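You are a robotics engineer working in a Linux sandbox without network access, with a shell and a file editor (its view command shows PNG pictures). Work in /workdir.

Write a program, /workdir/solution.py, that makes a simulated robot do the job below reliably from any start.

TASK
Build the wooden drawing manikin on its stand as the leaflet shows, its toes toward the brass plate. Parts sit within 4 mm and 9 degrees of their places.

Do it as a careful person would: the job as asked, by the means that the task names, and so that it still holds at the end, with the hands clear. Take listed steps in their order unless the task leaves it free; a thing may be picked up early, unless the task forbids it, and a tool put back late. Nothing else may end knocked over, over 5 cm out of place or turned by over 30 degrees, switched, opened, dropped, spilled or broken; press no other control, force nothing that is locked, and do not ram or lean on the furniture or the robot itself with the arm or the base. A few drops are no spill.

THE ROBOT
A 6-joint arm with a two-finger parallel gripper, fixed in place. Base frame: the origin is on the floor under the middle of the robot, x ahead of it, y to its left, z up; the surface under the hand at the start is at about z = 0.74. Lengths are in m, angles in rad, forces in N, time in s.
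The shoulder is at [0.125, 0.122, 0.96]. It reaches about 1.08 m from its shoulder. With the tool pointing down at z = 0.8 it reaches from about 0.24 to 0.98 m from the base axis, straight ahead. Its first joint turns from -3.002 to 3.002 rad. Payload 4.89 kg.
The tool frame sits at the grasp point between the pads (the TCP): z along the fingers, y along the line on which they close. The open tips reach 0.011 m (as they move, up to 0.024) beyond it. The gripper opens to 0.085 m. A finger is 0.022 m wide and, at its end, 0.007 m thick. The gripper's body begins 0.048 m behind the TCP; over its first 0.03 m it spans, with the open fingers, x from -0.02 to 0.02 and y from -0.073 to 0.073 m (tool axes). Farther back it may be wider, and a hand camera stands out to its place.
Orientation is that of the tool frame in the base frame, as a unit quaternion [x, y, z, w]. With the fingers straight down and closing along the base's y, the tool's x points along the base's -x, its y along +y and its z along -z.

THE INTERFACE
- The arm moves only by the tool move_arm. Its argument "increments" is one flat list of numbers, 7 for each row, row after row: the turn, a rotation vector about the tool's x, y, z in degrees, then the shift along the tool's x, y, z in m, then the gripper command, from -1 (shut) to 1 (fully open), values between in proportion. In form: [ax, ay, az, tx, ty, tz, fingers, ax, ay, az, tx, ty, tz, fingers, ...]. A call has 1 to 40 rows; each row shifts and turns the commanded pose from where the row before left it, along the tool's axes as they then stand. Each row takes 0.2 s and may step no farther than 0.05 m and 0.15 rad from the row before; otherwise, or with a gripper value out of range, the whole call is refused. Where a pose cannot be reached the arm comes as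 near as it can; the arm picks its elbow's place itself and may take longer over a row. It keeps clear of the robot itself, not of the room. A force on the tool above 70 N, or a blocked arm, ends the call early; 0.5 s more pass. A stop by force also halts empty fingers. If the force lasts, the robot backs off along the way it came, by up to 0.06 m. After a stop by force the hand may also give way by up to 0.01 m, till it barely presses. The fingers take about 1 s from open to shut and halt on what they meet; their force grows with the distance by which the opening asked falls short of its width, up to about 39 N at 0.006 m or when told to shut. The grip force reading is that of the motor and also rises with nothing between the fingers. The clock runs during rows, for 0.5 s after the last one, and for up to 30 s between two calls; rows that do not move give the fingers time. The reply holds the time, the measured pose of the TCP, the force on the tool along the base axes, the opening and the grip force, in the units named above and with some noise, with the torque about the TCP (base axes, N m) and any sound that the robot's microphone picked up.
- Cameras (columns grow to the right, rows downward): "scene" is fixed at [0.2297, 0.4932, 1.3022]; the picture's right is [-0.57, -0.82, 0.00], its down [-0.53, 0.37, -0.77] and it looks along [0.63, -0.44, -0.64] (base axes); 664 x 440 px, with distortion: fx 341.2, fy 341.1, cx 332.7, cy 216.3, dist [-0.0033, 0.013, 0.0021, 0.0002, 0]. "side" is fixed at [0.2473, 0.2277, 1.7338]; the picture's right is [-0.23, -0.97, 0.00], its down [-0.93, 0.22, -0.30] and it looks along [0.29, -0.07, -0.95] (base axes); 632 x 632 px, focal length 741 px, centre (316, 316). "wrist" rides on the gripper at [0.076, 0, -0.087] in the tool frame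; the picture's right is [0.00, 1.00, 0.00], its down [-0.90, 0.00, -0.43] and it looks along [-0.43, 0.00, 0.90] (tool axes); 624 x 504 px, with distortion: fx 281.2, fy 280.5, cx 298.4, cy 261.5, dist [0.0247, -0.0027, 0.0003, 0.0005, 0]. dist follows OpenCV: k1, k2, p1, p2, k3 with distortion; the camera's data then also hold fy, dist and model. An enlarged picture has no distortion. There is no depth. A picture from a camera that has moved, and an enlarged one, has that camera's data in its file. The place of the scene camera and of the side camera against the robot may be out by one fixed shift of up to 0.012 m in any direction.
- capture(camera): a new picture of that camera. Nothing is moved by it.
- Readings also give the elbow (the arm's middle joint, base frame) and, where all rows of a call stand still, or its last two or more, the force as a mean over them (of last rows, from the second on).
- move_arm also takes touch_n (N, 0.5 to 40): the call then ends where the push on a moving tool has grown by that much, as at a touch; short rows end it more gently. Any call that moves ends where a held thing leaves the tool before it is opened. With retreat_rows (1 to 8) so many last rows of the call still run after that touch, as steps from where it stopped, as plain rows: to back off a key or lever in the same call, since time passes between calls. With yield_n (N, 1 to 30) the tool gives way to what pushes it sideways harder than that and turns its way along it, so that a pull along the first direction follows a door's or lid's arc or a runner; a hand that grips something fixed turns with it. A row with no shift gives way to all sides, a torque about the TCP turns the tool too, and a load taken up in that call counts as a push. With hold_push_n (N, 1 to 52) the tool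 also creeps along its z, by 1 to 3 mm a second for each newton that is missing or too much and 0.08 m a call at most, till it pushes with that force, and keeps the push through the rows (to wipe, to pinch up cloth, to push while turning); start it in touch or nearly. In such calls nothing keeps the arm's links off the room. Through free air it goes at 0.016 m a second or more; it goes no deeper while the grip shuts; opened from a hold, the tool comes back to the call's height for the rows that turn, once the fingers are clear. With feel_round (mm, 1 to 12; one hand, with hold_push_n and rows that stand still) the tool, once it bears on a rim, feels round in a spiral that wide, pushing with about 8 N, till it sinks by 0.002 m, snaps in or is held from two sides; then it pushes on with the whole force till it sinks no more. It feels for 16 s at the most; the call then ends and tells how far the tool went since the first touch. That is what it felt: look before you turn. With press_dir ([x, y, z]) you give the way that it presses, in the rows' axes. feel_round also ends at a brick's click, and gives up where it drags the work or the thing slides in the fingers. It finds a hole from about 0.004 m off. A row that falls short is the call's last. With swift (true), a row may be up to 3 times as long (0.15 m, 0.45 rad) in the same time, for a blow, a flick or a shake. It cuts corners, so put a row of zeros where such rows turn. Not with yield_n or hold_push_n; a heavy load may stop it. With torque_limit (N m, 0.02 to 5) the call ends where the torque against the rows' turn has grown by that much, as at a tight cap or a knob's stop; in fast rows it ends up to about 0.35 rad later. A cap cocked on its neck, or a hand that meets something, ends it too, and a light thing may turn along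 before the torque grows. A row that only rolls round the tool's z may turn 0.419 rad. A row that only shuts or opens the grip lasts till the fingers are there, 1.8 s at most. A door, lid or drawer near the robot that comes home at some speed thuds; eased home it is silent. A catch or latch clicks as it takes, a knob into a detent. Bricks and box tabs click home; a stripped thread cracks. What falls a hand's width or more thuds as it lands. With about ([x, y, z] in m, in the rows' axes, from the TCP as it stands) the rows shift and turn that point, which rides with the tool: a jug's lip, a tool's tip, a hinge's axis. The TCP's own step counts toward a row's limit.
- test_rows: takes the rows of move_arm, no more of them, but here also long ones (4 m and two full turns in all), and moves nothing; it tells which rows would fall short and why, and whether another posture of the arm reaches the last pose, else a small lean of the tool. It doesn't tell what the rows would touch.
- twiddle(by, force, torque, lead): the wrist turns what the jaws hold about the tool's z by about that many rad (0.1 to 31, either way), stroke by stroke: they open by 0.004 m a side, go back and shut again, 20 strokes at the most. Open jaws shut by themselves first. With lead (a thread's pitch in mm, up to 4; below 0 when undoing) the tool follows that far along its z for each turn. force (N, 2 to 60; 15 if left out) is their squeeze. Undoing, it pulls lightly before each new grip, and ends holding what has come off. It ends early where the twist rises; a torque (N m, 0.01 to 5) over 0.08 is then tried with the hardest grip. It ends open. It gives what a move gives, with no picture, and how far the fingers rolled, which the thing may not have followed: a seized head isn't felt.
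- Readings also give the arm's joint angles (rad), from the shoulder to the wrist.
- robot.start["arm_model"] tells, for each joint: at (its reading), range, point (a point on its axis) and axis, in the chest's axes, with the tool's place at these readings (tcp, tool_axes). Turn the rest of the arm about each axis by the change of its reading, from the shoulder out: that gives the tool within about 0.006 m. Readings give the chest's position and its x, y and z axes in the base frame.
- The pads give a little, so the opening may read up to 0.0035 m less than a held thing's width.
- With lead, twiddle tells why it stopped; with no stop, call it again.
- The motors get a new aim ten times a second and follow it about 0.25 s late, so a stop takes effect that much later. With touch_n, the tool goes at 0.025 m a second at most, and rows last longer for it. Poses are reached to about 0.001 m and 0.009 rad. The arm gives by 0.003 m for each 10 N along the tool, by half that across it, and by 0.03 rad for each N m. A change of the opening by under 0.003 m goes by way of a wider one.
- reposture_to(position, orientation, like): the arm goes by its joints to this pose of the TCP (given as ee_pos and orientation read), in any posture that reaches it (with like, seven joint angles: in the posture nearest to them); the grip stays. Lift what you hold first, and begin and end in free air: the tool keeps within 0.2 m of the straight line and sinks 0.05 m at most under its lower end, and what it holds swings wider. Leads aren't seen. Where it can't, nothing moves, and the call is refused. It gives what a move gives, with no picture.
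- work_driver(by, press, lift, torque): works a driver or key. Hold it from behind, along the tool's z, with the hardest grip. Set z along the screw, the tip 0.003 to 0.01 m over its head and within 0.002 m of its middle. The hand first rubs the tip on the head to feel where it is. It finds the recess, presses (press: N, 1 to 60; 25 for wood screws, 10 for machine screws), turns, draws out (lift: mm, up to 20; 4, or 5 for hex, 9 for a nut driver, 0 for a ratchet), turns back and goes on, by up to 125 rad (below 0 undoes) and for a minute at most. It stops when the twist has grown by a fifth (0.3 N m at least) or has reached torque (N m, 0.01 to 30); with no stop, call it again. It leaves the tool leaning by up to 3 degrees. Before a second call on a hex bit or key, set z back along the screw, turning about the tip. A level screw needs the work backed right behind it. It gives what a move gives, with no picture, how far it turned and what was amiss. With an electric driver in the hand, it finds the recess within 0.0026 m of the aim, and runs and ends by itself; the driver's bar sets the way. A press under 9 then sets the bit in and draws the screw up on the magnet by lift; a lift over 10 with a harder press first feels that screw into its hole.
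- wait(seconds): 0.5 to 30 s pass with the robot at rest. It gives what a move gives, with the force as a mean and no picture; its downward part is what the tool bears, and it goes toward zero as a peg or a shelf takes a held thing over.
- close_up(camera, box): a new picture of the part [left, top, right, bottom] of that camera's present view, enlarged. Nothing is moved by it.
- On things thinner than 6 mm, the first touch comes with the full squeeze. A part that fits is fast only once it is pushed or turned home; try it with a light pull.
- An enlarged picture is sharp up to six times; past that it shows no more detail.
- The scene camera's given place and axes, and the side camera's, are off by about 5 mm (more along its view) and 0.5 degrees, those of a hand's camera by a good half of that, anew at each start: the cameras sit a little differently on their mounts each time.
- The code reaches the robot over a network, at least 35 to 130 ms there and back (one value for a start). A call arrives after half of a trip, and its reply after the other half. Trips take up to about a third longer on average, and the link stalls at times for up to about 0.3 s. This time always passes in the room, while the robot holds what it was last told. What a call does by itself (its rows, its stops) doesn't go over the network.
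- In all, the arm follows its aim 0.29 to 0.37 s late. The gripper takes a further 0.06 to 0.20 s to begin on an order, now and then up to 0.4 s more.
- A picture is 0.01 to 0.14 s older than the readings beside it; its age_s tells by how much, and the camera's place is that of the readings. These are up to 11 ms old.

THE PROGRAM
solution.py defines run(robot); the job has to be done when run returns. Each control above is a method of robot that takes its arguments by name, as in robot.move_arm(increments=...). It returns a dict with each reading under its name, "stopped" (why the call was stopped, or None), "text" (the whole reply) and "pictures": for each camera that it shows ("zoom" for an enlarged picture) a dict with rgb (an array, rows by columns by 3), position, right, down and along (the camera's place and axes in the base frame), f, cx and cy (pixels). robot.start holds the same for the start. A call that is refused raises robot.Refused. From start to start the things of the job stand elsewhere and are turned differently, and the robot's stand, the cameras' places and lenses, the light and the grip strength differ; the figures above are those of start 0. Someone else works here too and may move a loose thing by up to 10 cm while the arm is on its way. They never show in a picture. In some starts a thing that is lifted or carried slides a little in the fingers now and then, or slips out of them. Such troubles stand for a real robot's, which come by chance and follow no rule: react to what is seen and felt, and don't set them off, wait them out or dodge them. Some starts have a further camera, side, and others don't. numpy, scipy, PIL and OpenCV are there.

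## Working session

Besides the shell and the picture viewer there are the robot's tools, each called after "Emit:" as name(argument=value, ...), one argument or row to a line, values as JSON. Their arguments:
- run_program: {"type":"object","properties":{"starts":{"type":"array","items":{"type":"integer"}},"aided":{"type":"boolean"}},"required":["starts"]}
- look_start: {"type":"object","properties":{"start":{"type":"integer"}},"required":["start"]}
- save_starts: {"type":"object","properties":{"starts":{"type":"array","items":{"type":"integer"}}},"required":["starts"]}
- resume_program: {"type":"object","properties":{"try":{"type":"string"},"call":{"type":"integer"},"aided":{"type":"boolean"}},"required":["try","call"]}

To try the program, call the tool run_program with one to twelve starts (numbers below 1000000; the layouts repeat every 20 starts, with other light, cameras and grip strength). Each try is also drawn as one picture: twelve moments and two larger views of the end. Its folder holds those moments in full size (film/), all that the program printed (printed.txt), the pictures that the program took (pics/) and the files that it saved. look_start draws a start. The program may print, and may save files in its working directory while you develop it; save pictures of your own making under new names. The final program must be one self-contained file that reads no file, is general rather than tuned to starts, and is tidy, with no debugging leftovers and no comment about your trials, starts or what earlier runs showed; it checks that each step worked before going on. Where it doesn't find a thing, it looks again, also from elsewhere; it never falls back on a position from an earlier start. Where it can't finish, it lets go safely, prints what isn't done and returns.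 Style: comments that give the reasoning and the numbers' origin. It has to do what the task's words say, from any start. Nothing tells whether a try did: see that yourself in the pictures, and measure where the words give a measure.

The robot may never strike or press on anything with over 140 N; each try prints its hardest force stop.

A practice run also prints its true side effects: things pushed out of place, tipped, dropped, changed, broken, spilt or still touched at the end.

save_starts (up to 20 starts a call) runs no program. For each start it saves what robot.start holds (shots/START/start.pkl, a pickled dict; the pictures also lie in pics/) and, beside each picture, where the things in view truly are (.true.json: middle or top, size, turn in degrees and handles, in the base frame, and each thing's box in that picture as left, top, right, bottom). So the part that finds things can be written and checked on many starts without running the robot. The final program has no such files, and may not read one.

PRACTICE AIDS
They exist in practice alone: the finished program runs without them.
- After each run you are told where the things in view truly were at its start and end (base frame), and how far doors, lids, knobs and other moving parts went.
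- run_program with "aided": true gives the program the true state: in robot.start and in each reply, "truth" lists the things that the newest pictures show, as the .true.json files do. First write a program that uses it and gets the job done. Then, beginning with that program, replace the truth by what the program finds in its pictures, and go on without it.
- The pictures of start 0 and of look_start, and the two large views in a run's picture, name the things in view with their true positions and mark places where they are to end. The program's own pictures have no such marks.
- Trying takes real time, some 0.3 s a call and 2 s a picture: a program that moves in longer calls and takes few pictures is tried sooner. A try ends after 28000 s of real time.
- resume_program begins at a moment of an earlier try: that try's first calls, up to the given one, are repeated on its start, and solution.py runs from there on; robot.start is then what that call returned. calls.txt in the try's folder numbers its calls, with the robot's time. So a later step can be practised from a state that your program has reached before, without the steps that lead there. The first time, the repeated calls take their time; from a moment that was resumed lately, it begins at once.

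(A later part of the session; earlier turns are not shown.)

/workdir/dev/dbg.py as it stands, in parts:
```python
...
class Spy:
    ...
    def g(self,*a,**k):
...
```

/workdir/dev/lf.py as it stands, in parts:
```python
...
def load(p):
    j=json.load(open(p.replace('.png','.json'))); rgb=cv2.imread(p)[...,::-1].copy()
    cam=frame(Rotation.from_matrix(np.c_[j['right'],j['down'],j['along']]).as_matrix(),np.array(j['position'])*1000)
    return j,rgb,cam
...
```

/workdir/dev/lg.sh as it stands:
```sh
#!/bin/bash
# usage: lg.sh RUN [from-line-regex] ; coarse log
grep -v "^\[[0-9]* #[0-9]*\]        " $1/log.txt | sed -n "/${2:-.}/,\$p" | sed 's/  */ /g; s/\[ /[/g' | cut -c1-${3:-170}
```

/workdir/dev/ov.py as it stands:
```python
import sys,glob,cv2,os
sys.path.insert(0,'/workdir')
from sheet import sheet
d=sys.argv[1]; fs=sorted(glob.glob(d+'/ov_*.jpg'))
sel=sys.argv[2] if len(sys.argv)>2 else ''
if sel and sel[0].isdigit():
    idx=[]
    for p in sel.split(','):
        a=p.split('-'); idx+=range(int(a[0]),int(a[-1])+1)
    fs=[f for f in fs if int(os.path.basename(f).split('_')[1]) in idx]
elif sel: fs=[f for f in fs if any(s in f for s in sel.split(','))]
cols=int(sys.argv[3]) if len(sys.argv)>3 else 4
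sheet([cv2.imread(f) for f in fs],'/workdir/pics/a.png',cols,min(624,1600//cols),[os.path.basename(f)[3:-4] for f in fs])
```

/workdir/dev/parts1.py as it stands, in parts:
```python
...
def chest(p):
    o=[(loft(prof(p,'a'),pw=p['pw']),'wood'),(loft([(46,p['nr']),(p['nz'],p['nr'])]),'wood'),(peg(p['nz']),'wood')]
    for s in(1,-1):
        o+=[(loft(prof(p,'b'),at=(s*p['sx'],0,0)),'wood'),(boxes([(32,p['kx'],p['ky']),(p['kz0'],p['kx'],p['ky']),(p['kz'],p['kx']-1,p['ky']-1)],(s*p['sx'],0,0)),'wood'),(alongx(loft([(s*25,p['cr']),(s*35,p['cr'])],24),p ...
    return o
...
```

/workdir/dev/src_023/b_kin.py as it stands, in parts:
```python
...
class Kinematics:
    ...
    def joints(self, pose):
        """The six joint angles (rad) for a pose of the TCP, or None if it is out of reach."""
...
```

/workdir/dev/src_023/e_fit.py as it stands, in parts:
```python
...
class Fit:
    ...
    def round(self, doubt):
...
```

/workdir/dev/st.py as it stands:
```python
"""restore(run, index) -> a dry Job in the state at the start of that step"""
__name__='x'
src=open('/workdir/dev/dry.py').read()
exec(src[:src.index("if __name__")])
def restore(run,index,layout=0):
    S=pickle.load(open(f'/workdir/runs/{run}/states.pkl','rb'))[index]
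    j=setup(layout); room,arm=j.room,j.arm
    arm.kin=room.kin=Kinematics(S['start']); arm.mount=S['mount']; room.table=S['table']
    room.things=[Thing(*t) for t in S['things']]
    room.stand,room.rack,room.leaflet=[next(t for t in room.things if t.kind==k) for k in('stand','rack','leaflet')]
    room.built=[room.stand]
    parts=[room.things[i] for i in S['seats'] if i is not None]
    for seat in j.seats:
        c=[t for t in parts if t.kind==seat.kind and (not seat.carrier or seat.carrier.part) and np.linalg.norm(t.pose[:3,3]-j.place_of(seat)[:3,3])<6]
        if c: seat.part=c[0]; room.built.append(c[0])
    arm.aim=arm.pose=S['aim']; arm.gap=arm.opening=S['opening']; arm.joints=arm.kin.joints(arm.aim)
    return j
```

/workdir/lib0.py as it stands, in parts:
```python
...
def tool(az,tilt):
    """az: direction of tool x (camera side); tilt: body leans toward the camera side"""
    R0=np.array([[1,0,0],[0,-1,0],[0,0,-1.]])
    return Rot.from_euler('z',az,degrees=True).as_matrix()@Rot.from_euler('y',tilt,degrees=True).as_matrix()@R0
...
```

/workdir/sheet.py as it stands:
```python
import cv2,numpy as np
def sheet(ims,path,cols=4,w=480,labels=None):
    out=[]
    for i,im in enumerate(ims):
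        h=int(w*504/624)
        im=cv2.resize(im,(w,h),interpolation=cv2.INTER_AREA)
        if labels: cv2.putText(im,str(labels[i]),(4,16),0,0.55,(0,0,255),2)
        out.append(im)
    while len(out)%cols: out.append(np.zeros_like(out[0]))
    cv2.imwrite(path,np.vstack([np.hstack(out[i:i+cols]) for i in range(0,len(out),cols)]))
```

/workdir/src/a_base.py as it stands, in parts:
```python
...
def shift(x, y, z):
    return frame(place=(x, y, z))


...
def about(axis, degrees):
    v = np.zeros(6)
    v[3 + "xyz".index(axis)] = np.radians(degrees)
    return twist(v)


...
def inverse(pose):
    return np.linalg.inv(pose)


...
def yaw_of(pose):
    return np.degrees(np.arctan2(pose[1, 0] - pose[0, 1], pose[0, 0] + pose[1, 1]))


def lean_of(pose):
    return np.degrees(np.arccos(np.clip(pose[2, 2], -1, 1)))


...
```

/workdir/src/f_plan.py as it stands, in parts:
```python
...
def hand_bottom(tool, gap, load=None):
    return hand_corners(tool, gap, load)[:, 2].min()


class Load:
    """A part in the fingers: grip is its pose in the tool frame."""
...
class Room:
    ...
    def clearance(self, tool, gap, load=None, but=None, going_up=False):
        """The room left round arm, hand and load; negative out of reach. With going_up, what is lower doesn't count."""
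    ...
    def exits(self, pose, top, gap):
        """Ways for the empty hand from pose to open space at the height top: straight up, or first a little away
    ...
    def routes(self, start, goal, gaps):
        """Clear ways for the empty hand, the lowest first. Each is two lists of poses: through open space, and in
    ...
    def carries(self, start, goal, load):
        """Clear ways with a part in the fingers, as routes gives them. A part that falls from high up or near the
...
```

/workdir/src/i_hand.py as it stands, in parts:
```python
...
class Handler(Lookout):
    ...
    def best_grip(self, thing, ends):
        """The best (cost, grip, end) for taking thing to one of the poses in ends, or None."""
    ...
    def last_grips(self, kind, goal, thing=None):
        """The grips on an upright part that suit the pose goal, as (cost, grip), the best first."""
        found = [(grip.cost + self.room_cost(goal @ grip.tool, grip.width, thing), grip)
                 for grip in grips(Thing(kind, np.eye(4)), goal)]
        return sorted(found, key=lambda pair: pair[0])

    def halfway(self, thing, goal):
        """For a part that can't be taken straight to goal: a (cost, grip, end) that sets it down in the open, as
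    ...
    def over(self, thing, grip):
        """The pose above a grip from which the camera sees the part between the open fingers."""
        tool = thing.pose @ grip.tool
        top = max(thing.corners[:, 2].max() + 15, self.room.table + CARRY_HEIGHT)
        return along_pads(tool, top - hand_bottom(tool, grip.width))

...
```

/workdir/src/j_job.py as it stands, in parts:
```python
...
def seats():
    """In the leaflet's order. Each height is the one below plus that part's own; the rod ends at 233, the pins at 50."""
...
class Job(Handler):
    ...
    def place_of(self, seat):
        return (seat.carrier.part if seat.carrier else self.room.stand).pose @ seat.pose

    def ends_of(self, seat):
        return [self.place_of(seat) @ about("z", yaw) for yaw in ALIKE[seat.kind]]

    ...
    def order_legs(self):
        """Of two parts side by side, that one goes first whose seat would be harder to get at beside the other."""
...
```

```bash
cd /workdir; sed 's/  */ /g; s/\[ /[/g' runs/025_start234/log.txt | sed -n '/fit258 /,$p' | grep -v "scan rack" | cut -c1-175 | head -60;  python3 dev/ov.py runs/025_start234 216,223-226,229 3
```

```text
[2527 #1033] fit258 stand_has_moved stand [-0.04 -0.1 -0. 0. 0. 0.13] match 0.87 200
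[2530 #1034] feel [-0.94 1.2 12.35] F [0.02 -0.13 -0.05] 
[2546 #1035] feel [-0.54 1.11 -3.66] F [-0.01 0.07 0.38] 
[2549 #1036] fit259 held forearm gap 14.6 T [-0.4 -0.2 0.3] yaw 0.2
[2549 #1036] insert -> True calls 3 [-0.78 1.1 -3.62]
[2563 #1037] ! fingers let_go place gap 23.1 F [-0.6, 0.6, 0.0] z 1.0144 {'heard': 'thud'}
[2569 #1039] fit260 check_seat forearm [0.36 -0.89 -1.59 -2.65 -1.18 -0.72] match 0.17 139 T [-190.7 -30.7 1.2] yaw -1.0
[2579 #1045] fit261 examine forearm [-4.39 -2.11 1.88 -3.95 10.15 3.9 ] match 0.05 worst 0.04 204 T [-191.9 -36.5 -7. ] yaw -5.1 of [0.04 0.04 0.03 0.04 0.05 0.02 0.02 0.02 0.
[2579 #1045] TROUBLE in step : the forearm did not stay on
[2579 #1045] FORGET forearm [622. -195. 1022.]
[2579 #1045] ===== forearm
[2579 #1045] scan [622. -195.] 0 missing 1
[2582 #1048] fingers scan _ gap 85.2 F [-0.3, 0.1, 0.5] z 1.1262 
[2585 #1051] fit262 identify forearm [0.23 0.44 -0.05 2.2 4.23 -4.24] match 0.99 72 T [-0.7 -1.2 0.5] yaw -5.1 of [0.99 0.42]
[2585 #1051] identify [610. -139.] 0.95 -> forearm [612.7 -137.8 745.5] 120 lean 97
[2588 #1054] fit263 follow_play chest [0.05 0.51 -0.01 -0.01 0.01 -0.69] match 0.96 95 T [0.3 -0.6 -0.5] yaw -0.0
[2589 #1055] fit264 follow_play upper arm [-0.65 -0.46 -0.01 -0.01 0.01 1.34] match 0.98 148 T [2.4 0.1 -0.4] yaw -0.3
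[2589 #1055] arms chest [0. 0.3] -0.3 upper arm [-41.8 0.6] -0.1 upper arm [41.3 -0.5] 1.0
[2598 #1055] take forearm [613. -138. 745.] lean 97 cost 115 w 14.9 pitch 110 com [2. 0. 27.]
[2607 #1058] fit265 stand_has_moved stand [-1.52 -2.2 0. 0. 0. 1.13] match 0.82 45
[2608 #1059] fingers reach come_over gap 23.2 F [-0.2, -1.2, 0.2] z 1.0241 
[2612 #1061] fit266 stand_has_moved stand [-0.27 -2.17 0. 0. 0. -0.49] match 0.94 17
[2613 #1062] fit267 come_over forearm [-0.43 -0.69 -0.04 11.26 4.43 -2.22] match 0.93 187 T [-0.4 -0.5 0.5] yaw -16.5
[2651 #1065] fingers take _ gap 14.5 F [-0.4, -0.1, 0.0] z 0.7732 
[2667 #1067] SET DOWN [488. -350. 748.] 94 1
[2673 #1067] TROUBLE in set_down : there is no clear way
[2673 #1067] UNLOAD gap 14.5 [601. -147. 789.]
[2702 #1068] SET DOWN [465. -310. 748.] 94 72
[2779 #1068] TROUBLE in set_down : there is no clear way
[2780 #1068] SET DOWN [436. -351. 750.] 96 72
[2846 #1068] TROUBLE in set_down : there is no clear way
[2957 #1070] fingers let_go put_aside gap 23.1 F [-0.7, 0.0, -0.4] z 0.7811 
[2965 #1071] FORGET forearm [613. -140. 753.]
[2965 #1071] ===== forearm
[2965 #1071] scan [613. -140.] 0 missing 1
[2967 #1071] scan [673. -140.] 70 missing 1
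[2970 #1071] scan [623. -251.] 0 missing 1
[2972 #1071] scan [478. -190.] 0 missing 1
[2974 #1071] scan [684. -15.] 0 missing 1
[2977 #1071] scan [426. -51.] 0 missing 1
[2980 #1071] scan [851. -56.] 0 missing 1
[2984 #1071] scan [631. 124.] 0 missing 1
[2988 #1071] scan [394. -445.] 0 missing 1
[2991 #1071] scan [273. -365.] 0 missing 1
[2994 #1071] scan [213. -232.] 0 missing 1
[2994 #1071] scan [893. 203.] 0 missing 1
[2997 #1071] scan [109. -465.] 0 missing 1
[3001 #1071] scan [724. 25.] -60 missing 1
[3006 #1071] scan [518. -150.] -60 missing 1
[3007 #1071] scan [313. -325.] -60 missing 1
[3009 #1071] scan [253. -192.] -60 missing 1
[3013 #1071] scan [466. -11.] -60 missing 1
[3016 #1071] scan [671. 164.] -60 missing 1
[3020 #1071] scan [891. -16.] -60 missing 1
[3022 #1071] scan [663. -211.] -60 missing 1
[3023 #1071] scan [434. -405.] -60 missing 1
[3026 #1071] scan [613. -140.] 0 missing 1
[3028 #1071] scan [673. -140.] 70 missing 1
[3029 #1071] scan [623. -251.] 0 missing 1
[3031 #1071] scan [478. -190.] 0 missing 1
```

View /workdir/pics/a.png

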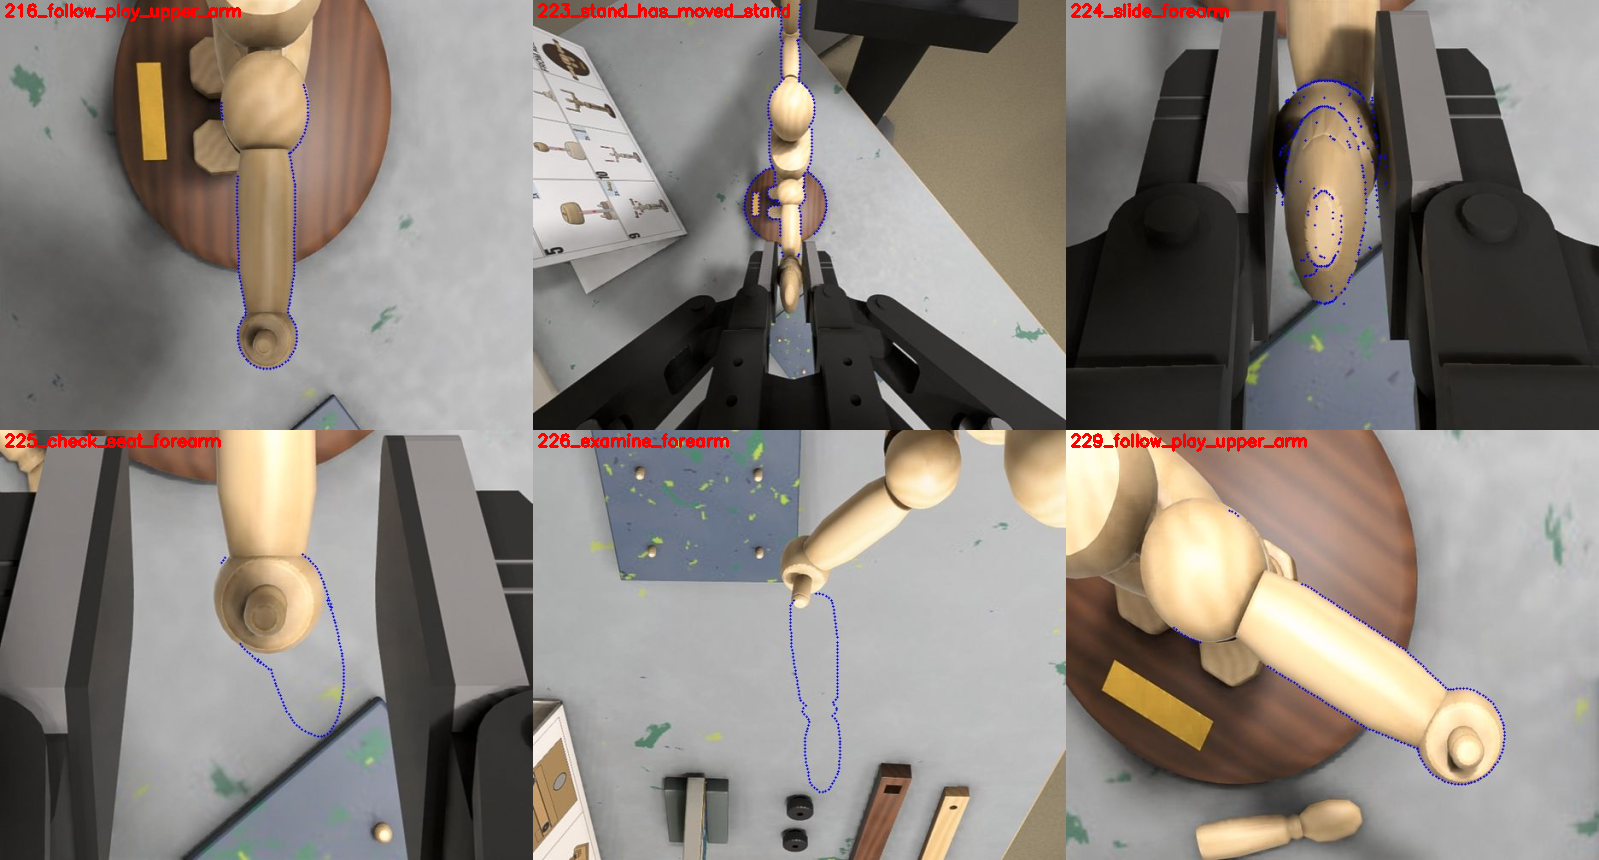

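```bash
cd /workdir; dev/lg.sh runs/025_start228 "FORCED DROP forearm" 130 | grep -E "take |TROUB|refused|identify \[|SET|====" | head -14; grep -c refused runs/025_start228/log.txt; grep refused runs/025_start228/log.txt | tail -3 | cut -c1-220; echo; dev/lg.sh runs/025_start236 "FORCED DROP foot" 130 | grep -E "take |TROUB|refused|identify \[|SET" | head -30;  grep refused runs/025_start236/log.txt | tail -3 | cut -c1-220; echo; for r in runs/02[135]_start*; do dev/lg.sh $r . 150 | grep -E "insert ->|check_seat upper|home upper|HOME upper" | grep -B1 -A1 "check_seat upper" | grep -v "^--" | sed 's/.*insert -> True calls/I/; s/.*check_seat upper arm.*T /T/; s/.*home upper arm/H/; s/yaw.*//' | tr '\n' ' '; echo ${r: -3}; done
```

```text
[1894 #807] TROUBLE in step : forced drop
[1895 #808] TROUBLE in unload : the forearm slipped out of the fingers
[1895 #808] ===== inspect
[1964 #847] ===== forearm
[1977 #857] identify [506. -200.] 0.94 -> forearm [507. -200.4 746. ] -117 lean 94
[1977 #857] identify [310. -281.] 0.94 -> none
[1985 #861] take forearm [761. 3. 784.] lean 0 cost 0 w 14.9 pitch 0 com [0. 0. 1.]
[2046 #887] ===== forearm
[2058 #891] take forearm [507. -200. 746.] lean 94 cost 105 w 14.9 pitch 50 com [14. 0. 17.]
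[2058 #891] TROUBLE in take : there is no clear way
[2058 #891] ===== forearm
[2071 #895] take forearm [507. -200. 746.] lean 94 cost 105 w 14.9 pitch 45 com [-14. -0. 16.]
[2072 #895] TROUBLE in take : there is no clear way
[2072 #895] ===== forearm
0

[234 #132] TROUBLE in step : forced drop
[234 #133] TROUBLE in unload : the foot slipped out of the fingers
[282 #164] identify [234. -415.] 0.95 -> none
[285 #167] identify [474. -153.] 0.95 -> foot [476.4 -152.2 750.3] -56 lean 0
[285 #167] identify [342. -247.] 0.95 -> none
[293 #167] take foot [674. 2. 750.] lean 0 cost 82 w 17 pitch 45 com [14. -9. 28.]
[323 #177] TROUBLE in step : there is no clear way
[334 #178] SET DOWN [648. -63. 740.] 0 72
[447 #225] identify [575. -341.] 0.95 -> foot [575.6 -342.1 750.3] 60 lean 0
[456 #225] take foot [576. -342. 750.] lean 0 cost 82 w 17 pitch 45 com [14. -9. 28.]
[484 #234] TROUBLE in step : there is no clear way
[493 #235] SET DOWN [648. -63. 740.] 0 72
[539 #260] identify [663. -294.] 0.96 -> foot [663.3 -295.7 750.2] 60 lean 0
[551 #260] take foot [663. -296. 750.] lean 0 cost 82 w 17 pitch 45 com [14. -9. 28.]
[591 #272] TROUBLE in step : there is no clear way
[605 #273] SET DOWN [648. -63. 740.] 0 72
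[653 #295] identify [685. -247.] 0.96 -> foot [685.8 -249. 750.2] 60 lean 0
[667 #295] take foot [686. -249. 750.] lean 0 cost 82 w 17 pitch 45 com [14. -9. 28.]
[716 #307] TROUBLE in step : there is no clear way
[733 #308] SET DOWN [648. -63. 740.] 0 72
[787 #332] identify [611. -303.] 0.96 -> foot [611.5 -304. 750.3] 60 lean 0
[787 #332] identify [664. -168.] 0.96 -> none
[787 #332] identify [637. -112.] 0.96 -> none
[796 #332] take foot [611. -304. 750.] lean 0 cost 82 w 17 pitch 45 com [14. -9. 28.]
[827 #344] TROUBLE in step : there is no clear way
[837 #345] SET DOWN [648. -63. 740.] 0 72
[884 #372] identify [538. -305.] 0.95 -> foot [539.2 -306.7 750.3] 61 lean 0
[884 #372] identify [238. -417.] 0.95 -> none
[884 #372] identify [658. -165.] 0.95 -> none
[884 #372] identify [633. -113.] 0.95 -> none

I 3 [-0.48 -0.35 -1.17] T[0.4 -0.1 -0.1]  H [-0.3 0.3 -0.4 -0. -0.5 0.5] I 8 [0.72 0.02 -2.73] T[1. -0.1 -0.9]  H [0.4 -0. -0.1 -0.2 -1.7 0.1] 109
I 3 [-0.55 0.04 -0.98] T[-0.3 -0.4 -0.5]  H [-1.4 0.2 0.3 0. 0. -0.2] I 3 [0.45 -0.13 -1.33] T[0.6 0.8 -0.3]  H [-1.8 0.4 -0. 0.2 -0.7 -0.4] 201
I 3 [0.28 0.01 -1.34] T[0.5 -0.3 -0.7]  H [-0.8 0. -0. -0.2 -0.2 -0. ] I 3 [-0.45 -0.9 -1.13] T[0.4 -0.3 -0.4]  H [-0.5 0.7 -0.7 0.1 -1.1 0.1] 208
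210
I 8 [-1.55 -0.34 -1.09] T[0.1 0.5 -0.6]  H [0.7 0.1 -0.4 -0.4 -0.8 -0.1] I 3 [-0.35 -0.06 -1.82] T[0.3 0.4 -1.2]  H [-0.6 0.3 0.1 -0. -0.6 0.1] 214
215
I 3 [0.74 0.11 -0.98] T[0.6 -0.3 -0.2]  H [0.2 -0.3 -0.8 0. 0.3 0. ] I 16 [-0.23 0.11 -2.03] T[-0.3 0.7 -0.4]  H [0.1 -0. 0.2 -0.2 -0.2 -0.1] 207
I 3 [0.08 0.73 -1.32] T[0.2 0.4 -0.8]  H [-0.2 0.4 -0.9 0.6 0.3 -0.1] I 3 [-0.16 -0.57 -0.96] T[-0.4 0.4 -1.8]  H [-0.1 0.2 0.7 0.1 -0.8 0.9] 210
I 3 [0.14 -0.2 -1.2 ] T[0. 0.1 0.3]  H [-0.3 0.3 -0.4 0.1 -0.3 -0.2] I 3 [-0.19 -0.54 -0.73] T[0.2 0.7 -0.2]  H [-0.6 -0.2 -0.1 0.2 -0.4 -0.5] 211
I 3 [0.33 0.06 -0.7 ] T[-0.2 -0.4 -1. ]  H [0.3 -0.2 -0.7 -0.1 -0.1 0.3] I 3 [0.15 -0.44 -1.44] T[-0. -0.8 -1.1]  H [-0.7 -0.5 0.3 0.1 -0.4 -0.3] 212
I 3 [-0. -0.19 -1.02] T[0.6 -0.1 -0.7]  H [-0.2 -0.2 -0.5 -0.2 0.1 -0.1] I 3 [0.19 -0.33 -1.13] T[-0.7 -0.8 -0.6]  H [-0.4 -0.3 0.3 -0. -0.1 -0.2] 215
I 8 [1.17 -0.28 -1.28] T[-0.7 1. -1.4]  H [0.7 0.6 1.3 -0.1 0.1 -0.5] I 3 [-0.57 0.02 -1.04] T[0.4 0.8 -0.3]  H [-0.6 0. -0.1 -0.1 -0.3 -0.2] 218
221
I 6 [-0.11 0.23 -0.56] T[0.6 -0.1 -0.6]  H [0.6 -0.5 -0.4 -0.1 0.6 -0.2] I 3 [1.14 0.31 -1.37] T[-0.6 -0.2 0. ]  H [0.6 0.4 -0.5 -0.1 -0.6 0.2] 228
I 13 [1.15 -0.27 -1.49] T[-0.4 -0.3 0.1]  H [0.1 -0.3 -1.1 0.3 0.7 0.4] I 3 [-0.08 0. -2.4 ] T[0.7 -0.3 -1.1]  H [-0.6 0.2 0.9 0.1 0. 0.2] 229
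I 3 [0.19 0.11 -1.14] T[-0.2 0.3 -0.7]  H [-1.5 -0.1 0.3 0.7 -0.1 -0.1] I 4 [0.43 -0.64 2.28] T[0.1 0.2 -0.5]  H [0.1 -0.1 2.8 1.7 1.4 0.2] 234
I 3 [-0.47 0.08 -1.1 ] T[0.4 0.5 -1.1]  H [-1. -0.1 -0.4 0.1 0.2 0.1] I 3 [-0.27 0.25 -0.98] T[-0.5 -0. -0.9]  H [-0.5 0.1 0.1 1. -0.4 -0.3] 236
247
```

```bash
cd /workdir; sed 's/  */ /g; s/\[ /[/g' runs/025_start234/log.txt | grep -B7 "insert -> True calls 4 \[0.43" | cut -c1-140; dev/lg.sh runs/025_start236 "." 130 | grep -E "=====|take foot \[[0-9]*\. |TROUB|insert ->" | head -48 | cut -d' ' -f3- | tr '\n' ';' | cut -c1-2500
cat > /tmp/d.py <<'EOF'
exec(open('/workdir/dev/st.py').read())
j=restore('025_start236',2,16); room=j.room
j.order_legs()
print(room.stand.pose[:3,3],yaw_of(room.stand.pose),[ (t.kind,np.round(t.middle)) for t in room.built], room.kin.chest[:3,3])
for seat in j.seats[:2]:
    print(seat.pose[:3,3],seat.part,[(round(c),g.width,round(lean_of(g.tool@about('x',180))),round(yaw_of(j.place_of(seat)@g.tool@about('x',180)))) for c,g in j.last_grips('foot',j.place_of(seat))[:8] if c<1e3])
EOF
python3 /tmp/d.py
```

```text
[1668 #699] fit159 stand_has_moved stand [0.01 0.05 0. 0. 0. -0.14] match 0.91 337
[1675 #701] fit160 held upper arm gap 14.8 T [1. -0.4 0.4] yaw -0.2
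[1677 #702] fit161 stand_has_moved stand [0.19 -0.7 -0. 0. 0. -0.11] match 0.94 162
[1679 #703] feel [1.11 -0.13 12.77] F [-0.29 -0.38 -0.03] 
[1687 #704] feel [0.35 -0.53 2.08] F [-0.02 -0.71 0. ] TOUCH 
[1693 #705] rest [0.43 -0.64 2.28] F [-0.6 -0.42 0.29] 
[1696 #706] fit162 held upper arm gap 14.8 T [0.9 -0.5 0.4] yaw 0.7
[1696 #706] insert -> True calls 4 [0.43 -0.64 2.28]
===== foot;take foot [459. -88. 750.] lean 0 cost 34 w 46.7 pitch 45 com [-6. 2. 19.];TROUBLE in step : forced drop;TROUBLE in unload : the foot slipped out of the fingers;===== inspect;===== foot;take foot [674. 2. 750.] lean 0 cost 82 w 17 pitch 45 com [14. -9. 28.];TROUBLE in step : there is no clear way;===== foot;take foot [576. -342. 750.] lean 0 cost 82 w 17 pitch 45 com [14. -9. 28.];TROUBLE in step : there is no clear way;===== foot;take foot [663. -296. 750.] lean 0 cost 82 w 17 pitch 45 com [14. -9. 28.];TROUBLE in step : there is no clear way;===== foot;take foot [686. -249. 750.] lean 0 cost 82 w 17 pitch 45 com [14. -9. 28.];TROUBLE in step : there is no clear way;===== foot;take foot [611. -304. 750.] lean 0 cost 82 w 17 pitch 45 com [14. -9. 28.];TROUBLE in step : there is no clear way;===== foot;take foot [539. -307. 750.] lean 0 cost 82 w 17 pitch 45 com [14. -9. 28.];TROUBLE in step : there is no clear way;===== foot;take foot [539. -307. 750.] lean 0 cost 82 w 17 pitch 45 com [14. -9. 28.];TROUBLE in step : there is no clear way;===== foot;take foot [575. -343. 750.] lean 0 cost 34 w 46.7 pitch 45 com [6. -2. 19.];TROUBLE in take : the foot was not caught between the fingers;===== foot;take foot [546. -408. 750.] lean 0 cost 34 w 46.7 pitch 45 com [6. -2. 19.];insert -> True calls 5 [0.83 -0.18 0.18];===== foot;take foot [476. -152. 750.] lean 0 cost 41 w 46.7 pitch 50 com [-7.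 -2. 19.];TROUBLE in step : forced drop;TROUBLE in unload : the foot slipped out of the fingers;===== inspect;===== foot;take foot [412. -198. 750.] lean 91 cost 24 w 46.7 pitch 70 com [-1. -2. 19.];===== foot;take foot [644. -74. 750.] lean 0 cost 17 w 46.7 pitch 30 com [6. 2. 19.];insert -> True calls 6 [-0.36 0.13 -0.08];===== shin;TROUBLE in step : there is no clear way;TROUBLE in set_down : there is no clear way;TROUBLE in set_down : there is no clear way;===== shin;insert -> True calls 5 [0.28 0.11 0.08];
[ 571.11 -172.63  740.25] 32.21131659958007 [('stand', array([ 574., -178.,  857.]))] [ 60.1   0.  959.9]
[16.  0. 20.] None [(45, 46.7, 45, 32), (46, 46.7, 45, -148), (49, 46.7, 30, 32), (52, 46.7, 50, -148), (73, 46.7, 40, 32), (94, 46.7, 50, 32), (102, 17, 30, 32), (107, 17, 35, 32)]
[-16.   0.  20.] None [(31, 46.7, 30, -148), (36, 46.7, 35, -148), (42, 46.7, 40, -148), (48, 46.7, 45, 32), (48, 46.7, 45, -148), (55, 46.7, 50, 32), (86, 46.7, 50, -148), (102, 17, 30, -148)]
```

```bash
cd /workdir; cat > /tmp/d.py <<'EOF'
exec(open('/workdir/dev/st.py').read())
j=restore('025_start236',2,16); room=j.room; arm=j.arm
j.order_legs(); seat=j.seats[0]
for t in [t for t in j.loose if t.kind=='foot']:
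    p=j.best_grip(t,j.ends_of(seat)); print(t.middle,yaw_of(t.pose),p and (p[0],p[1].cost,p[1].width))
    if not p: continue
    _,g,end=p; load=Load(t,inverse(g.tool),g.width)
    out=(end[:3,3]-room.stand.pose[:3,3])*(1,1,0)/2
    hover=shift(*out)@end@shift(0,0,seat.plunge+15)@g.tool; start=shift(0,0,16)@t.pose@g.tool
    print('hover',hover,room.kin.joints(hover),room.clearance(hover,g.width,load,going_up=True),room.clearance(hover,g.width,None,but=t,going_up=True),'start',room.kin.joints(start))
    print(next(room.carries(start,hover,load),None) is not None)
    for dz in (0,10,20,40,80): print(dz,room.clearance(shift(0,0,dz)@hover,g.width,load,going_up=True),room.clearance(shift(0,0,dz)@hover,g.width,load), hand_bottom(shift(0,0,dz)@hover,g.width,load))
print('228')
S=pickle.load(open('/workdir/runs/025_start228/states.pkl','rb')); print(len(S))
j=restore('025_start228',len(S)-24,8); room=j.room; arm=j.arm
t=[t for t in j.loose if t.kind=='forearm'][0]; print(t.middle,len(room.built),room.stand.pose[:3,3],room.kin.chest[:3,3])
p=j.halfway(t,j.place_of(j.seats[-1])); g=p[1]; goal=j.over(t,g); print(p[0],goal,room.kin.joints(goal))
print(next(room.routes(arm.aim,goal,(arm.gap,g.width+9)),None) is not None)
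for dz in range(0,400,25): print(dz,round(room.clearance(shift(0,0,dz)@goal,g.width+9,going_up=True),1),end='; ')
for top in (850,900,1000,1100,1200): print(top,len(list(room.exits(goal,top,g.width+9))),len(list(room.exits(arm.aim,top,arm.gap))))
EOF
python3 /tmp/d.py
```

```text
[ 476.39 -152.18  750.27] -56.302757103693104 (np.float64(157.0371481156263), np.float64(81.775), 17)
hover [[  -0.6    -0.53    0.6   583.39]
 [  -0.38    0.85    0.38 -164.89]
 [  -0.71    0.     -0.71  842.45]
 [   0.      0.      0.      1.  ]] [-0.89  0.39  2.29  2.79  0.79 -1.41] 0.0 0.0 start [-0.41  0.68  2.58  3.96  1.96  0.43]
False
0 0.0 0.0 805.2502076891315
10 0.0 0.0 815.2502076891315
20 0.0 0.0 825.2502076891315
40 2.249999999999943 2.249999999999943 845.2502076891315
80 2.249999999999943 2.249999999999943 885.2502076891315
228
44
[ 507.04 -200.4   746.03] 14 [ 564.57 -299.34  739.92] [ 60.    0.1 959.9]
117.65942532120569 [[  -0.71    0.24    0.67  512.11]
 [   0.15    0.97   -0.18 -198.77]
 [  -0.69   -0.03   -0.72  845.59]
 [   0.      0.      0.      1.  ]] [-0.91  0.42  2.6   3.67  1.14 -0.53]
False
0 30.0; 25 25.5; 50 15.1; 75 7.8; 100 0.0; 125 0.0; 150 0.0; 175 0.0; 200 9.8; 225 21.9; 250 30.0; 275 30.0; 300 30.0; 325 30.0; 350 30.0; 375 30.0; 850 0 2
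900 0 2
1000 0 2
1100 0 2
1200 0 2
```

```bash
cd /workdir; ls src dev; wc -l src/*.py; cat src/a_base.py src/b_kin.py src/c_arm.py
```

```text
dev:
collect.py
data.py
dbg.py
dry.py
dry2.py
dry3.py
dry4.py
dry5.py
ed1.py
ed2.py
ed3.py
ed4.py
ed5.py
env.py
exp1.py
exp2.py
exp3.py
exp4.py
exp5.py
i_job_old.py
kt.py
lf.py
lg.sh
old_job.py
ov.py
parts0.py
parts1.py
pc.py
plan20.py
shape.py
sl2.py
slide0.py
src_013
src_018
src_019
src_020pre
src_023
st.py
stand.py
stand2.py
stand2_cam.pkl
stand2_tool.pkl
stand_cam.pkl
stand_tool.pkl
sub.py
t10.py
t11.py
t2.py
t20.py
t21.py
t22.py
t23.py
t24.py
t3.py
t4.py
t5.py
t6.py
t7.py
t8.py
t9.py
t_cast.py
t_fit.py
t_plan.py
truthy.py

src:
a_base.py
b_kin.py
c_arm.py
d_shapes.py
e_fit.py
f_plan.py
g_find.py
h_look.py
i_hand.py
j_job.py
z_run.py
   110 src/a_base.py
    72 src/b_kin.py
   119 src/c_arm.py
   213 src/d_shapes.py
   310 src/e_fit.py
   320 src/f_plan.py
   222 src/g_find.py
   370 src/h_look.py
   268 src/i_hand.py
   334 src/j_job.py
    11 src/z_run.py
  2349 total
"""Build the wooden drawing manikin on its stand.

Lengths are in mm and angles in degrees unless a name says otherwise; a pose is a 4 x 4 matrix.
"""
import collections
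import contextlib
import functools
import itertools

import cv2
import numpy as np
from scipy.spatial import ConvexHull, KDTree
from scipy.spatial.transform import Rotation


class Trouble(Exception):
    """A step did not work out; the text says which."""


class NoWay(Trouble):
    """The hand can't get to where it should."""


class Lost(Trouble):
    """A part is not where it was thought to be."""

    def __init__(self, thing, text):
        super().__init__(f"the {thing.kind} {text}")
        self.thing = thing


class Hopeless(Exception):
    """Looking and trying again has not helped."""


# ---------------------------------------------------------------- poses

def frame(turn=np.eye(3), place=(0, 0, 0)):
    pose = np.eye(4)
    pose[:3, :3] = turn
    pose[:3, 3] = place
    return pose


def shift(x, y, z):
    return frame(place=(x, y, z))


def twist(v):
    """The pose with shift v[:3] and rotation vector v[3:] (rad)."""
    return frame(cv2.Rodrigues(np.asarray(v[3:6], float))[0], v[:3])


def about(axis, degrees):
    v = np.zeros(6)
    v[3 + "xyz".index(axis)] = np.radians(degrees)
    return twist(v)


def upright(place, yaw):
    return shift(*place) @ about("z", yaw)


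def inverse(pose):
    return np.linalg.inv(pose)


def moved(pose, points):
    return np.asarray(points, float) @ pose[:3, :3].T + pose[:3, 3]


def rotvec(pose):
    return Rotation.from_matrix(pose[:3, :3]).as_rotvec()


def yaw_of(pose):
    return np.degrees(np.arctan2(pose[1, 0] - pose[0, 1], pose[0, 0] + pose[1, 1]))


def lean_of(pose):
    return np.degrees(np.arccos(np.clip(pose[2, 2], -1, 1)))


def wrapped(degrees, period=360):
    return (degrees + period / 2) % period - period / 2


def apart(a, b):
    """Distance and angle between two poses."""
    step = inverse(a) @ b
    return np.linalg.norm(step[:3, 3]), np.degrees(np.linalg.norm(rotvec(step)))


def unit(v):
    return np.asarray(v, float) / np.linalg.norm(v)


def pointing(azimuth, tilt):
    """The tool pointing down, its camera side toward the azimuth, its body leaning that way by tilt."""
    return about("z", azimuth) @ about("y", tilt) @ about("x", 180)


def line(a, b, step, turn=7.0):
    """Poses from a (left out) straight to b, no more than step and turn apart."""
    length, angle = apart(a, b)
    count = int(max(1, np.ceil(length / step - 1e-6), np.ceil(angle / turn - 1e-6)))
    spin = rotvec(inverse(a) @ b)
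    return [shift(*(b[:3, 3] - a[:3, 3]) * t) @ a @ twist(np.r_[0, 0, 0, spin * t])
            for t in np.arange(1, count + 1) / count]

# ---------------------------------------------------------------- the arm's kinematics

class Kinematics:
    """Closed-form kinematics of the arm in the elbow-up, wrist-down posture in which it starts."""

    def __init__(self, start):
        model = start["arm_model"]
        point, axis = np.array(model["point"]) * 1000, np.array(model["axis"])
        across, outward, tool = axis[1], -axis[5], axis[6]
        tcp = np.array(model["tcp"]) * 1000
        self.chest = frame(Rotation.from_matrix(np.array(start["chest axes"]).T).as_matrix(),
                           np.array(start["chest position"]) * 1000) @ shift(*point[0][:2], point[1][2])
        self.upper = np.linalg.norm(np.cross(point[3] - point[1], across))
        self.fore = np.linalg.norm(np.cross(point[4] - point[3], across))
        self.offset = (point[5] - point[0]) @ across
        self.wrist = (point[6] - point[5]) @ outward
        self.hand = (tcp - point[5]) @ tool
        # 0.06 rad inside each joint's range leaves room for the small corrections near a goal.
        self.limits = np.delete(np.array(model["range"]), 2, 0) + [0.06, -0.06]

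    def joints(self, pose):
        """The six joint angles (rad) for a pose of the TCP, or None if it is out of reach."""
        pose = inverse(self.chest) @ pose
        x, z = pose[:3, 0], pose[:3, 2]
        centre = pose[:3, 3] - self.hand * z
        radius = np.hypot(centre[0], centre[1])
        if radius < self.offset + 50:
            return None
        q1 = np.arctan2(centre[1], centre[0]) - np.arcsin(self.offset / radius)
        ahead, across = np.array([np.cos(q1), np.sin(q1), 0]), np.array([-np.sin(q1), np.cos(q1), 0])
        if abs(across @ z) > 0.9:
            return None
        outward = unit(np.cross(z, across))
        wrist = centre - self.wrist * outward
        r, h = wrist @ ahead, wrist[2]
        bend = (r * r + h * h - self.upper ** 2 - self.fore ** 2) / (2 * self.upper * self.fore)
        if not -1 < bend < np.cos(0.3):   # straighter than 0.3 rad, the arm is nearly singular
            return None
        q3 = np.arccos(bend)
        q2 = np.arctan2(r, h) - np.arctan2(self.fore * np.sin(q3), self.upper + self.fore * bend)
        if q3 > 2.77 - 0.075 * q2:        # 0.02 rad before test_rows has the wrist meet the arm's own base
            return None
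        q4 = q2 + q3 - np.arctan2(-outward[2], outward @ ahead)
        q = np.array([q1, q2, q3, q4, np.arccos(across @ z), np.arctan2(np.cross(x, outward) @ z, -outward @ x)])
        return q if np.all((q > self.limits[:, 0]) & (q < self.limits[:, 1])) else None

    def chain(self, q):
        """The TCP's pose, and the arm's links as (end, end, radius)."""
        turned = self.chest @ about("z", np.degrees(q[0]))
        upper = turned @ about("y", np.degrees(q[1]))
        fore = upper @ shift(0, 0, self.upper) @ about("y", np.degrees(q[2]))
        wrist = fore @ shift(0, self.offset, self.fore) @ about("y", -np.degrees(q[3]))
        hand = wrist @ shift(self.wrist, 0, 0) @ about("x", 90 - np.degrees(q[4])) @ pointing(180 - np.degrees(q[5]), 0)
        # The tubes and joint housings of a UR5e: 40 mm in radius from the forearm on, 58 mm before it.
        links = [(upper, (0, self.offset, 0), (0, self.offset, self.upper), 58),
                 (fore, (0, -10, 0), (0, self.offset + 20, 0), 58),
                 (fore, (0, 7, 0), (0, 7, self.fore), 42),
                 (fore, (0, -25, self.fore), (0, self.offset, self.fore), 42),
                 (wrist, (-25, 0, 0), (self.wrist, 0, 0), 42),
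                 (hand, (0, 0, -25), (0, 0, 70), 42)]
        return hand @ shift(0, 0, self.hand), [(*moved(pose, [a, b]), radius) for pose, a, b, radius in links]

    def swing(self, a, b, step):
        """Poses from a (left out) to b along a straight line in the joints, which never winds a joint past its end."""
        qa, qb = self.joints(a), self.joints(b)
        if qa is None or qb is None:
            return None
        samples = [self.chain(qa + (qb - qa) * t)[0] for t in np.linspace(0, 1, 7)]
        spans = np.array([apart(p, q) for p, q in zip(samples, samples[1:])]).max(0) * 6
        count = int(max(1, np.ceil(spans[0] / step), np.ceil(spans[1] / 8)))
        return [self.chain(qa + (qb - qa) * t)[0] for t in np.arange(1, count) / count] + [b]

# ---------------------------------------------------------------- the arm and its camera

OPEN = 85.0


class View:
    """One undistorted picture of the wrist camera, with the tool's pose and opening as it was taken."""

    def __init__(self, picture, tool, gap):
        self.rgb, self.tool, self.gap = picture["rgb"], tool, gap
        self.f = picture["f"]
        self.centre = np.array([picture["cx"], picture["cy"]]) - 0.5   # pixel centres lie on whole numbers
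        self.size = np.array(self.rgb.shape[1::-1])

    def without(self, cast):
        """Take a colour cast out."""
        self.rgb = np.clip(self.rgb / cast, 0, 255).round().astype(np.uint8)
        return self

    def pixels(self, points):
        """Where points, given in the camera's frame, lie in the picture."""
        return self.f * points[..., :2] / np.maximum(points[..., 2:], 1.0) + self.centre

    def rays(self, pixels):
        return np.c_[(pixels - self.centre) / self.f, np.ones(len(pixels))]


class Arm:
    """Turns lists of poses into the robot's rows, and keeps track of the pose that is commanded."""

    # The arm stays within 1 mm and 0.009 rad of its aim, about evenly spread.
    SCATTER = np.diag([0.5 ** 2] * 3 + [0.004 ** 2] * 3)

    def __init__(self, robot):
        self.robot = robot
        self.kin = Kinematics(robot.start)
        self.note(robot.start)
        self.aim, self.aim_doubt, self.opening = self.pose, self.SCATTER, OPEN
        self.lens, self.cast = robot.start["pictures"]["wrist"], np.ones(3)
        axes = np.c_[self.lens["right"], self.lens["down"], self.lens["along"]]
        self.mount = inverse(self.pose) @ frame(Rotation.from_matrix(axes).as_matrix(),
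                                                np.array(self.lens["position"]) * 1000)

    def note(self, reply):
        self.pose = frame(Rotation.from_quat(reply["orientation"]).as_matrix(), np.array(reply["ee_pos"]) * 1000)
        self.joints = np.delete(reply["joint angles"], 2)   # the third of the seven readings is always 0
        self.gap = reply["finger_gap"] * 1000
        self.force = np.array(reply.get("mean force", reply["force"]))

    def rows(self, poses):
        rows = []
        for before, pose in zip([self.aim] + poses, poses):
            step = inverse(before) @ pose
            rows += [*np.degrees(rotvec(step)), *step[:3, 3] / 1000, self.opening / OPEN * 2 - 1]
        return [float(value) for value in rows]

    def objections(self, poses):
        """Ask the robot, which alone knows its own body and masts: would it fall short of any pose; and of the last?"""
        sampled = poses[::-((len(poses) + 39) // 40)][::-1]
        text = self.robot.test_rows(increments=self.rows(sampled))["text"]
        return "fall short" in text, f" {len(sampled)} (" in text

    def send(self, poses, **options):
        """One call of move_arm. Tells whether it ended at a touch; any other early end is trouble."""
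        reply = self.robot.move_arm(increments=self.rows(poses), **options)
        self.note(reply)
        stopped = reply["stopped"] or next((key for key in reply if "out of reach" in key), None)
        if not stopped:
            back = inverse(poses[-1]) @ self.aim
            carry = np.kron(np.eye(2), back[:3, :3])
            carry[:3, 3:] = np.cross(back[:3, 3], back[:3, :3].T).T
            self.aim, self.aim_doubt = poses[-1], carry @ self.aim_doubt @ carry.T + 0.03 * self.SCATTER
        elif "as much as was asked" in stopped:
            # After a touch the aim lies on the rows' line, as far along as the tool got.
            way = unit(poses[-1][:3, 3] - self.aim[:3, 3] + 1e-9)
            self.aim = shift(*way * (way @ (self.pose[:3, 3] - self.aim[:3, 3]))) @ self.aim
        else:
            self.aim, self.aim_doubt = self.pose, 4 * self.SCATTER
            raise Trouble(f"the arm did not arrive ({stopped})")
        return bool(stopped)

    def learn_aim(self):
        """Rows are steps from an aim that no reading gives, so a Kalman filter learns it from poses in free air."""
        miss = inverse(self.aim) @ self.pose
        gain = self.aim_doubt @ np.linalg.inv(self.aim_doubt + self.SCATTER)
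        self.aim = self.aim @ twist(gain @ np.r_[miss[:3, 3], rotvec(miss)])
        self.aim_doubt = (np.eye(6) - gain) @ self.aim_doubt

    def follow(self, poses, **options):
        """Two still rows at the end make up for the arm's lag of 0.37 s. Tells whether it ended at a touch."""
        poses = poses + [poses[-1]] * 2
        return any(self.send(poses[first:first + 40], **options) for first in range(0, len(poses), 40))

    def travel(self, poses):
        """Go through free air."""
        self.follow(poses)
        self.learn_aim()

    def go(self, goal, step=20):
        self.travel(line(self.aim, goal, step))

    def feel(self, goal, force, step=4):
        """Go straight to goal, unless the push on the tool grows by force (N) first. Tells whether it touched."""
        return self.follow(line(self.aim, goal, step), touch_n=force)

    def rest(self):
        """Stand still for the mean force, which is three times as steady as one reading."""
        self.note(self.robot.wait(seconds=0.5))

    def fingers(self, opening):
        """A row that only works the fingers lasts till they are there."""
        self.opening = min(opening, OPEN)
        self.send([self.aim])

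    def picture(self, box=None):
        height, width = self.lens["rgb"].shape[:2]
        reply = self.robot.close_up(camera="wrist", box=[int(v) for v in box or (0, 0, width, height)])
        return View(reply["pictures"]["zoom"], self.pose, self.gap).without(self.cast)
```

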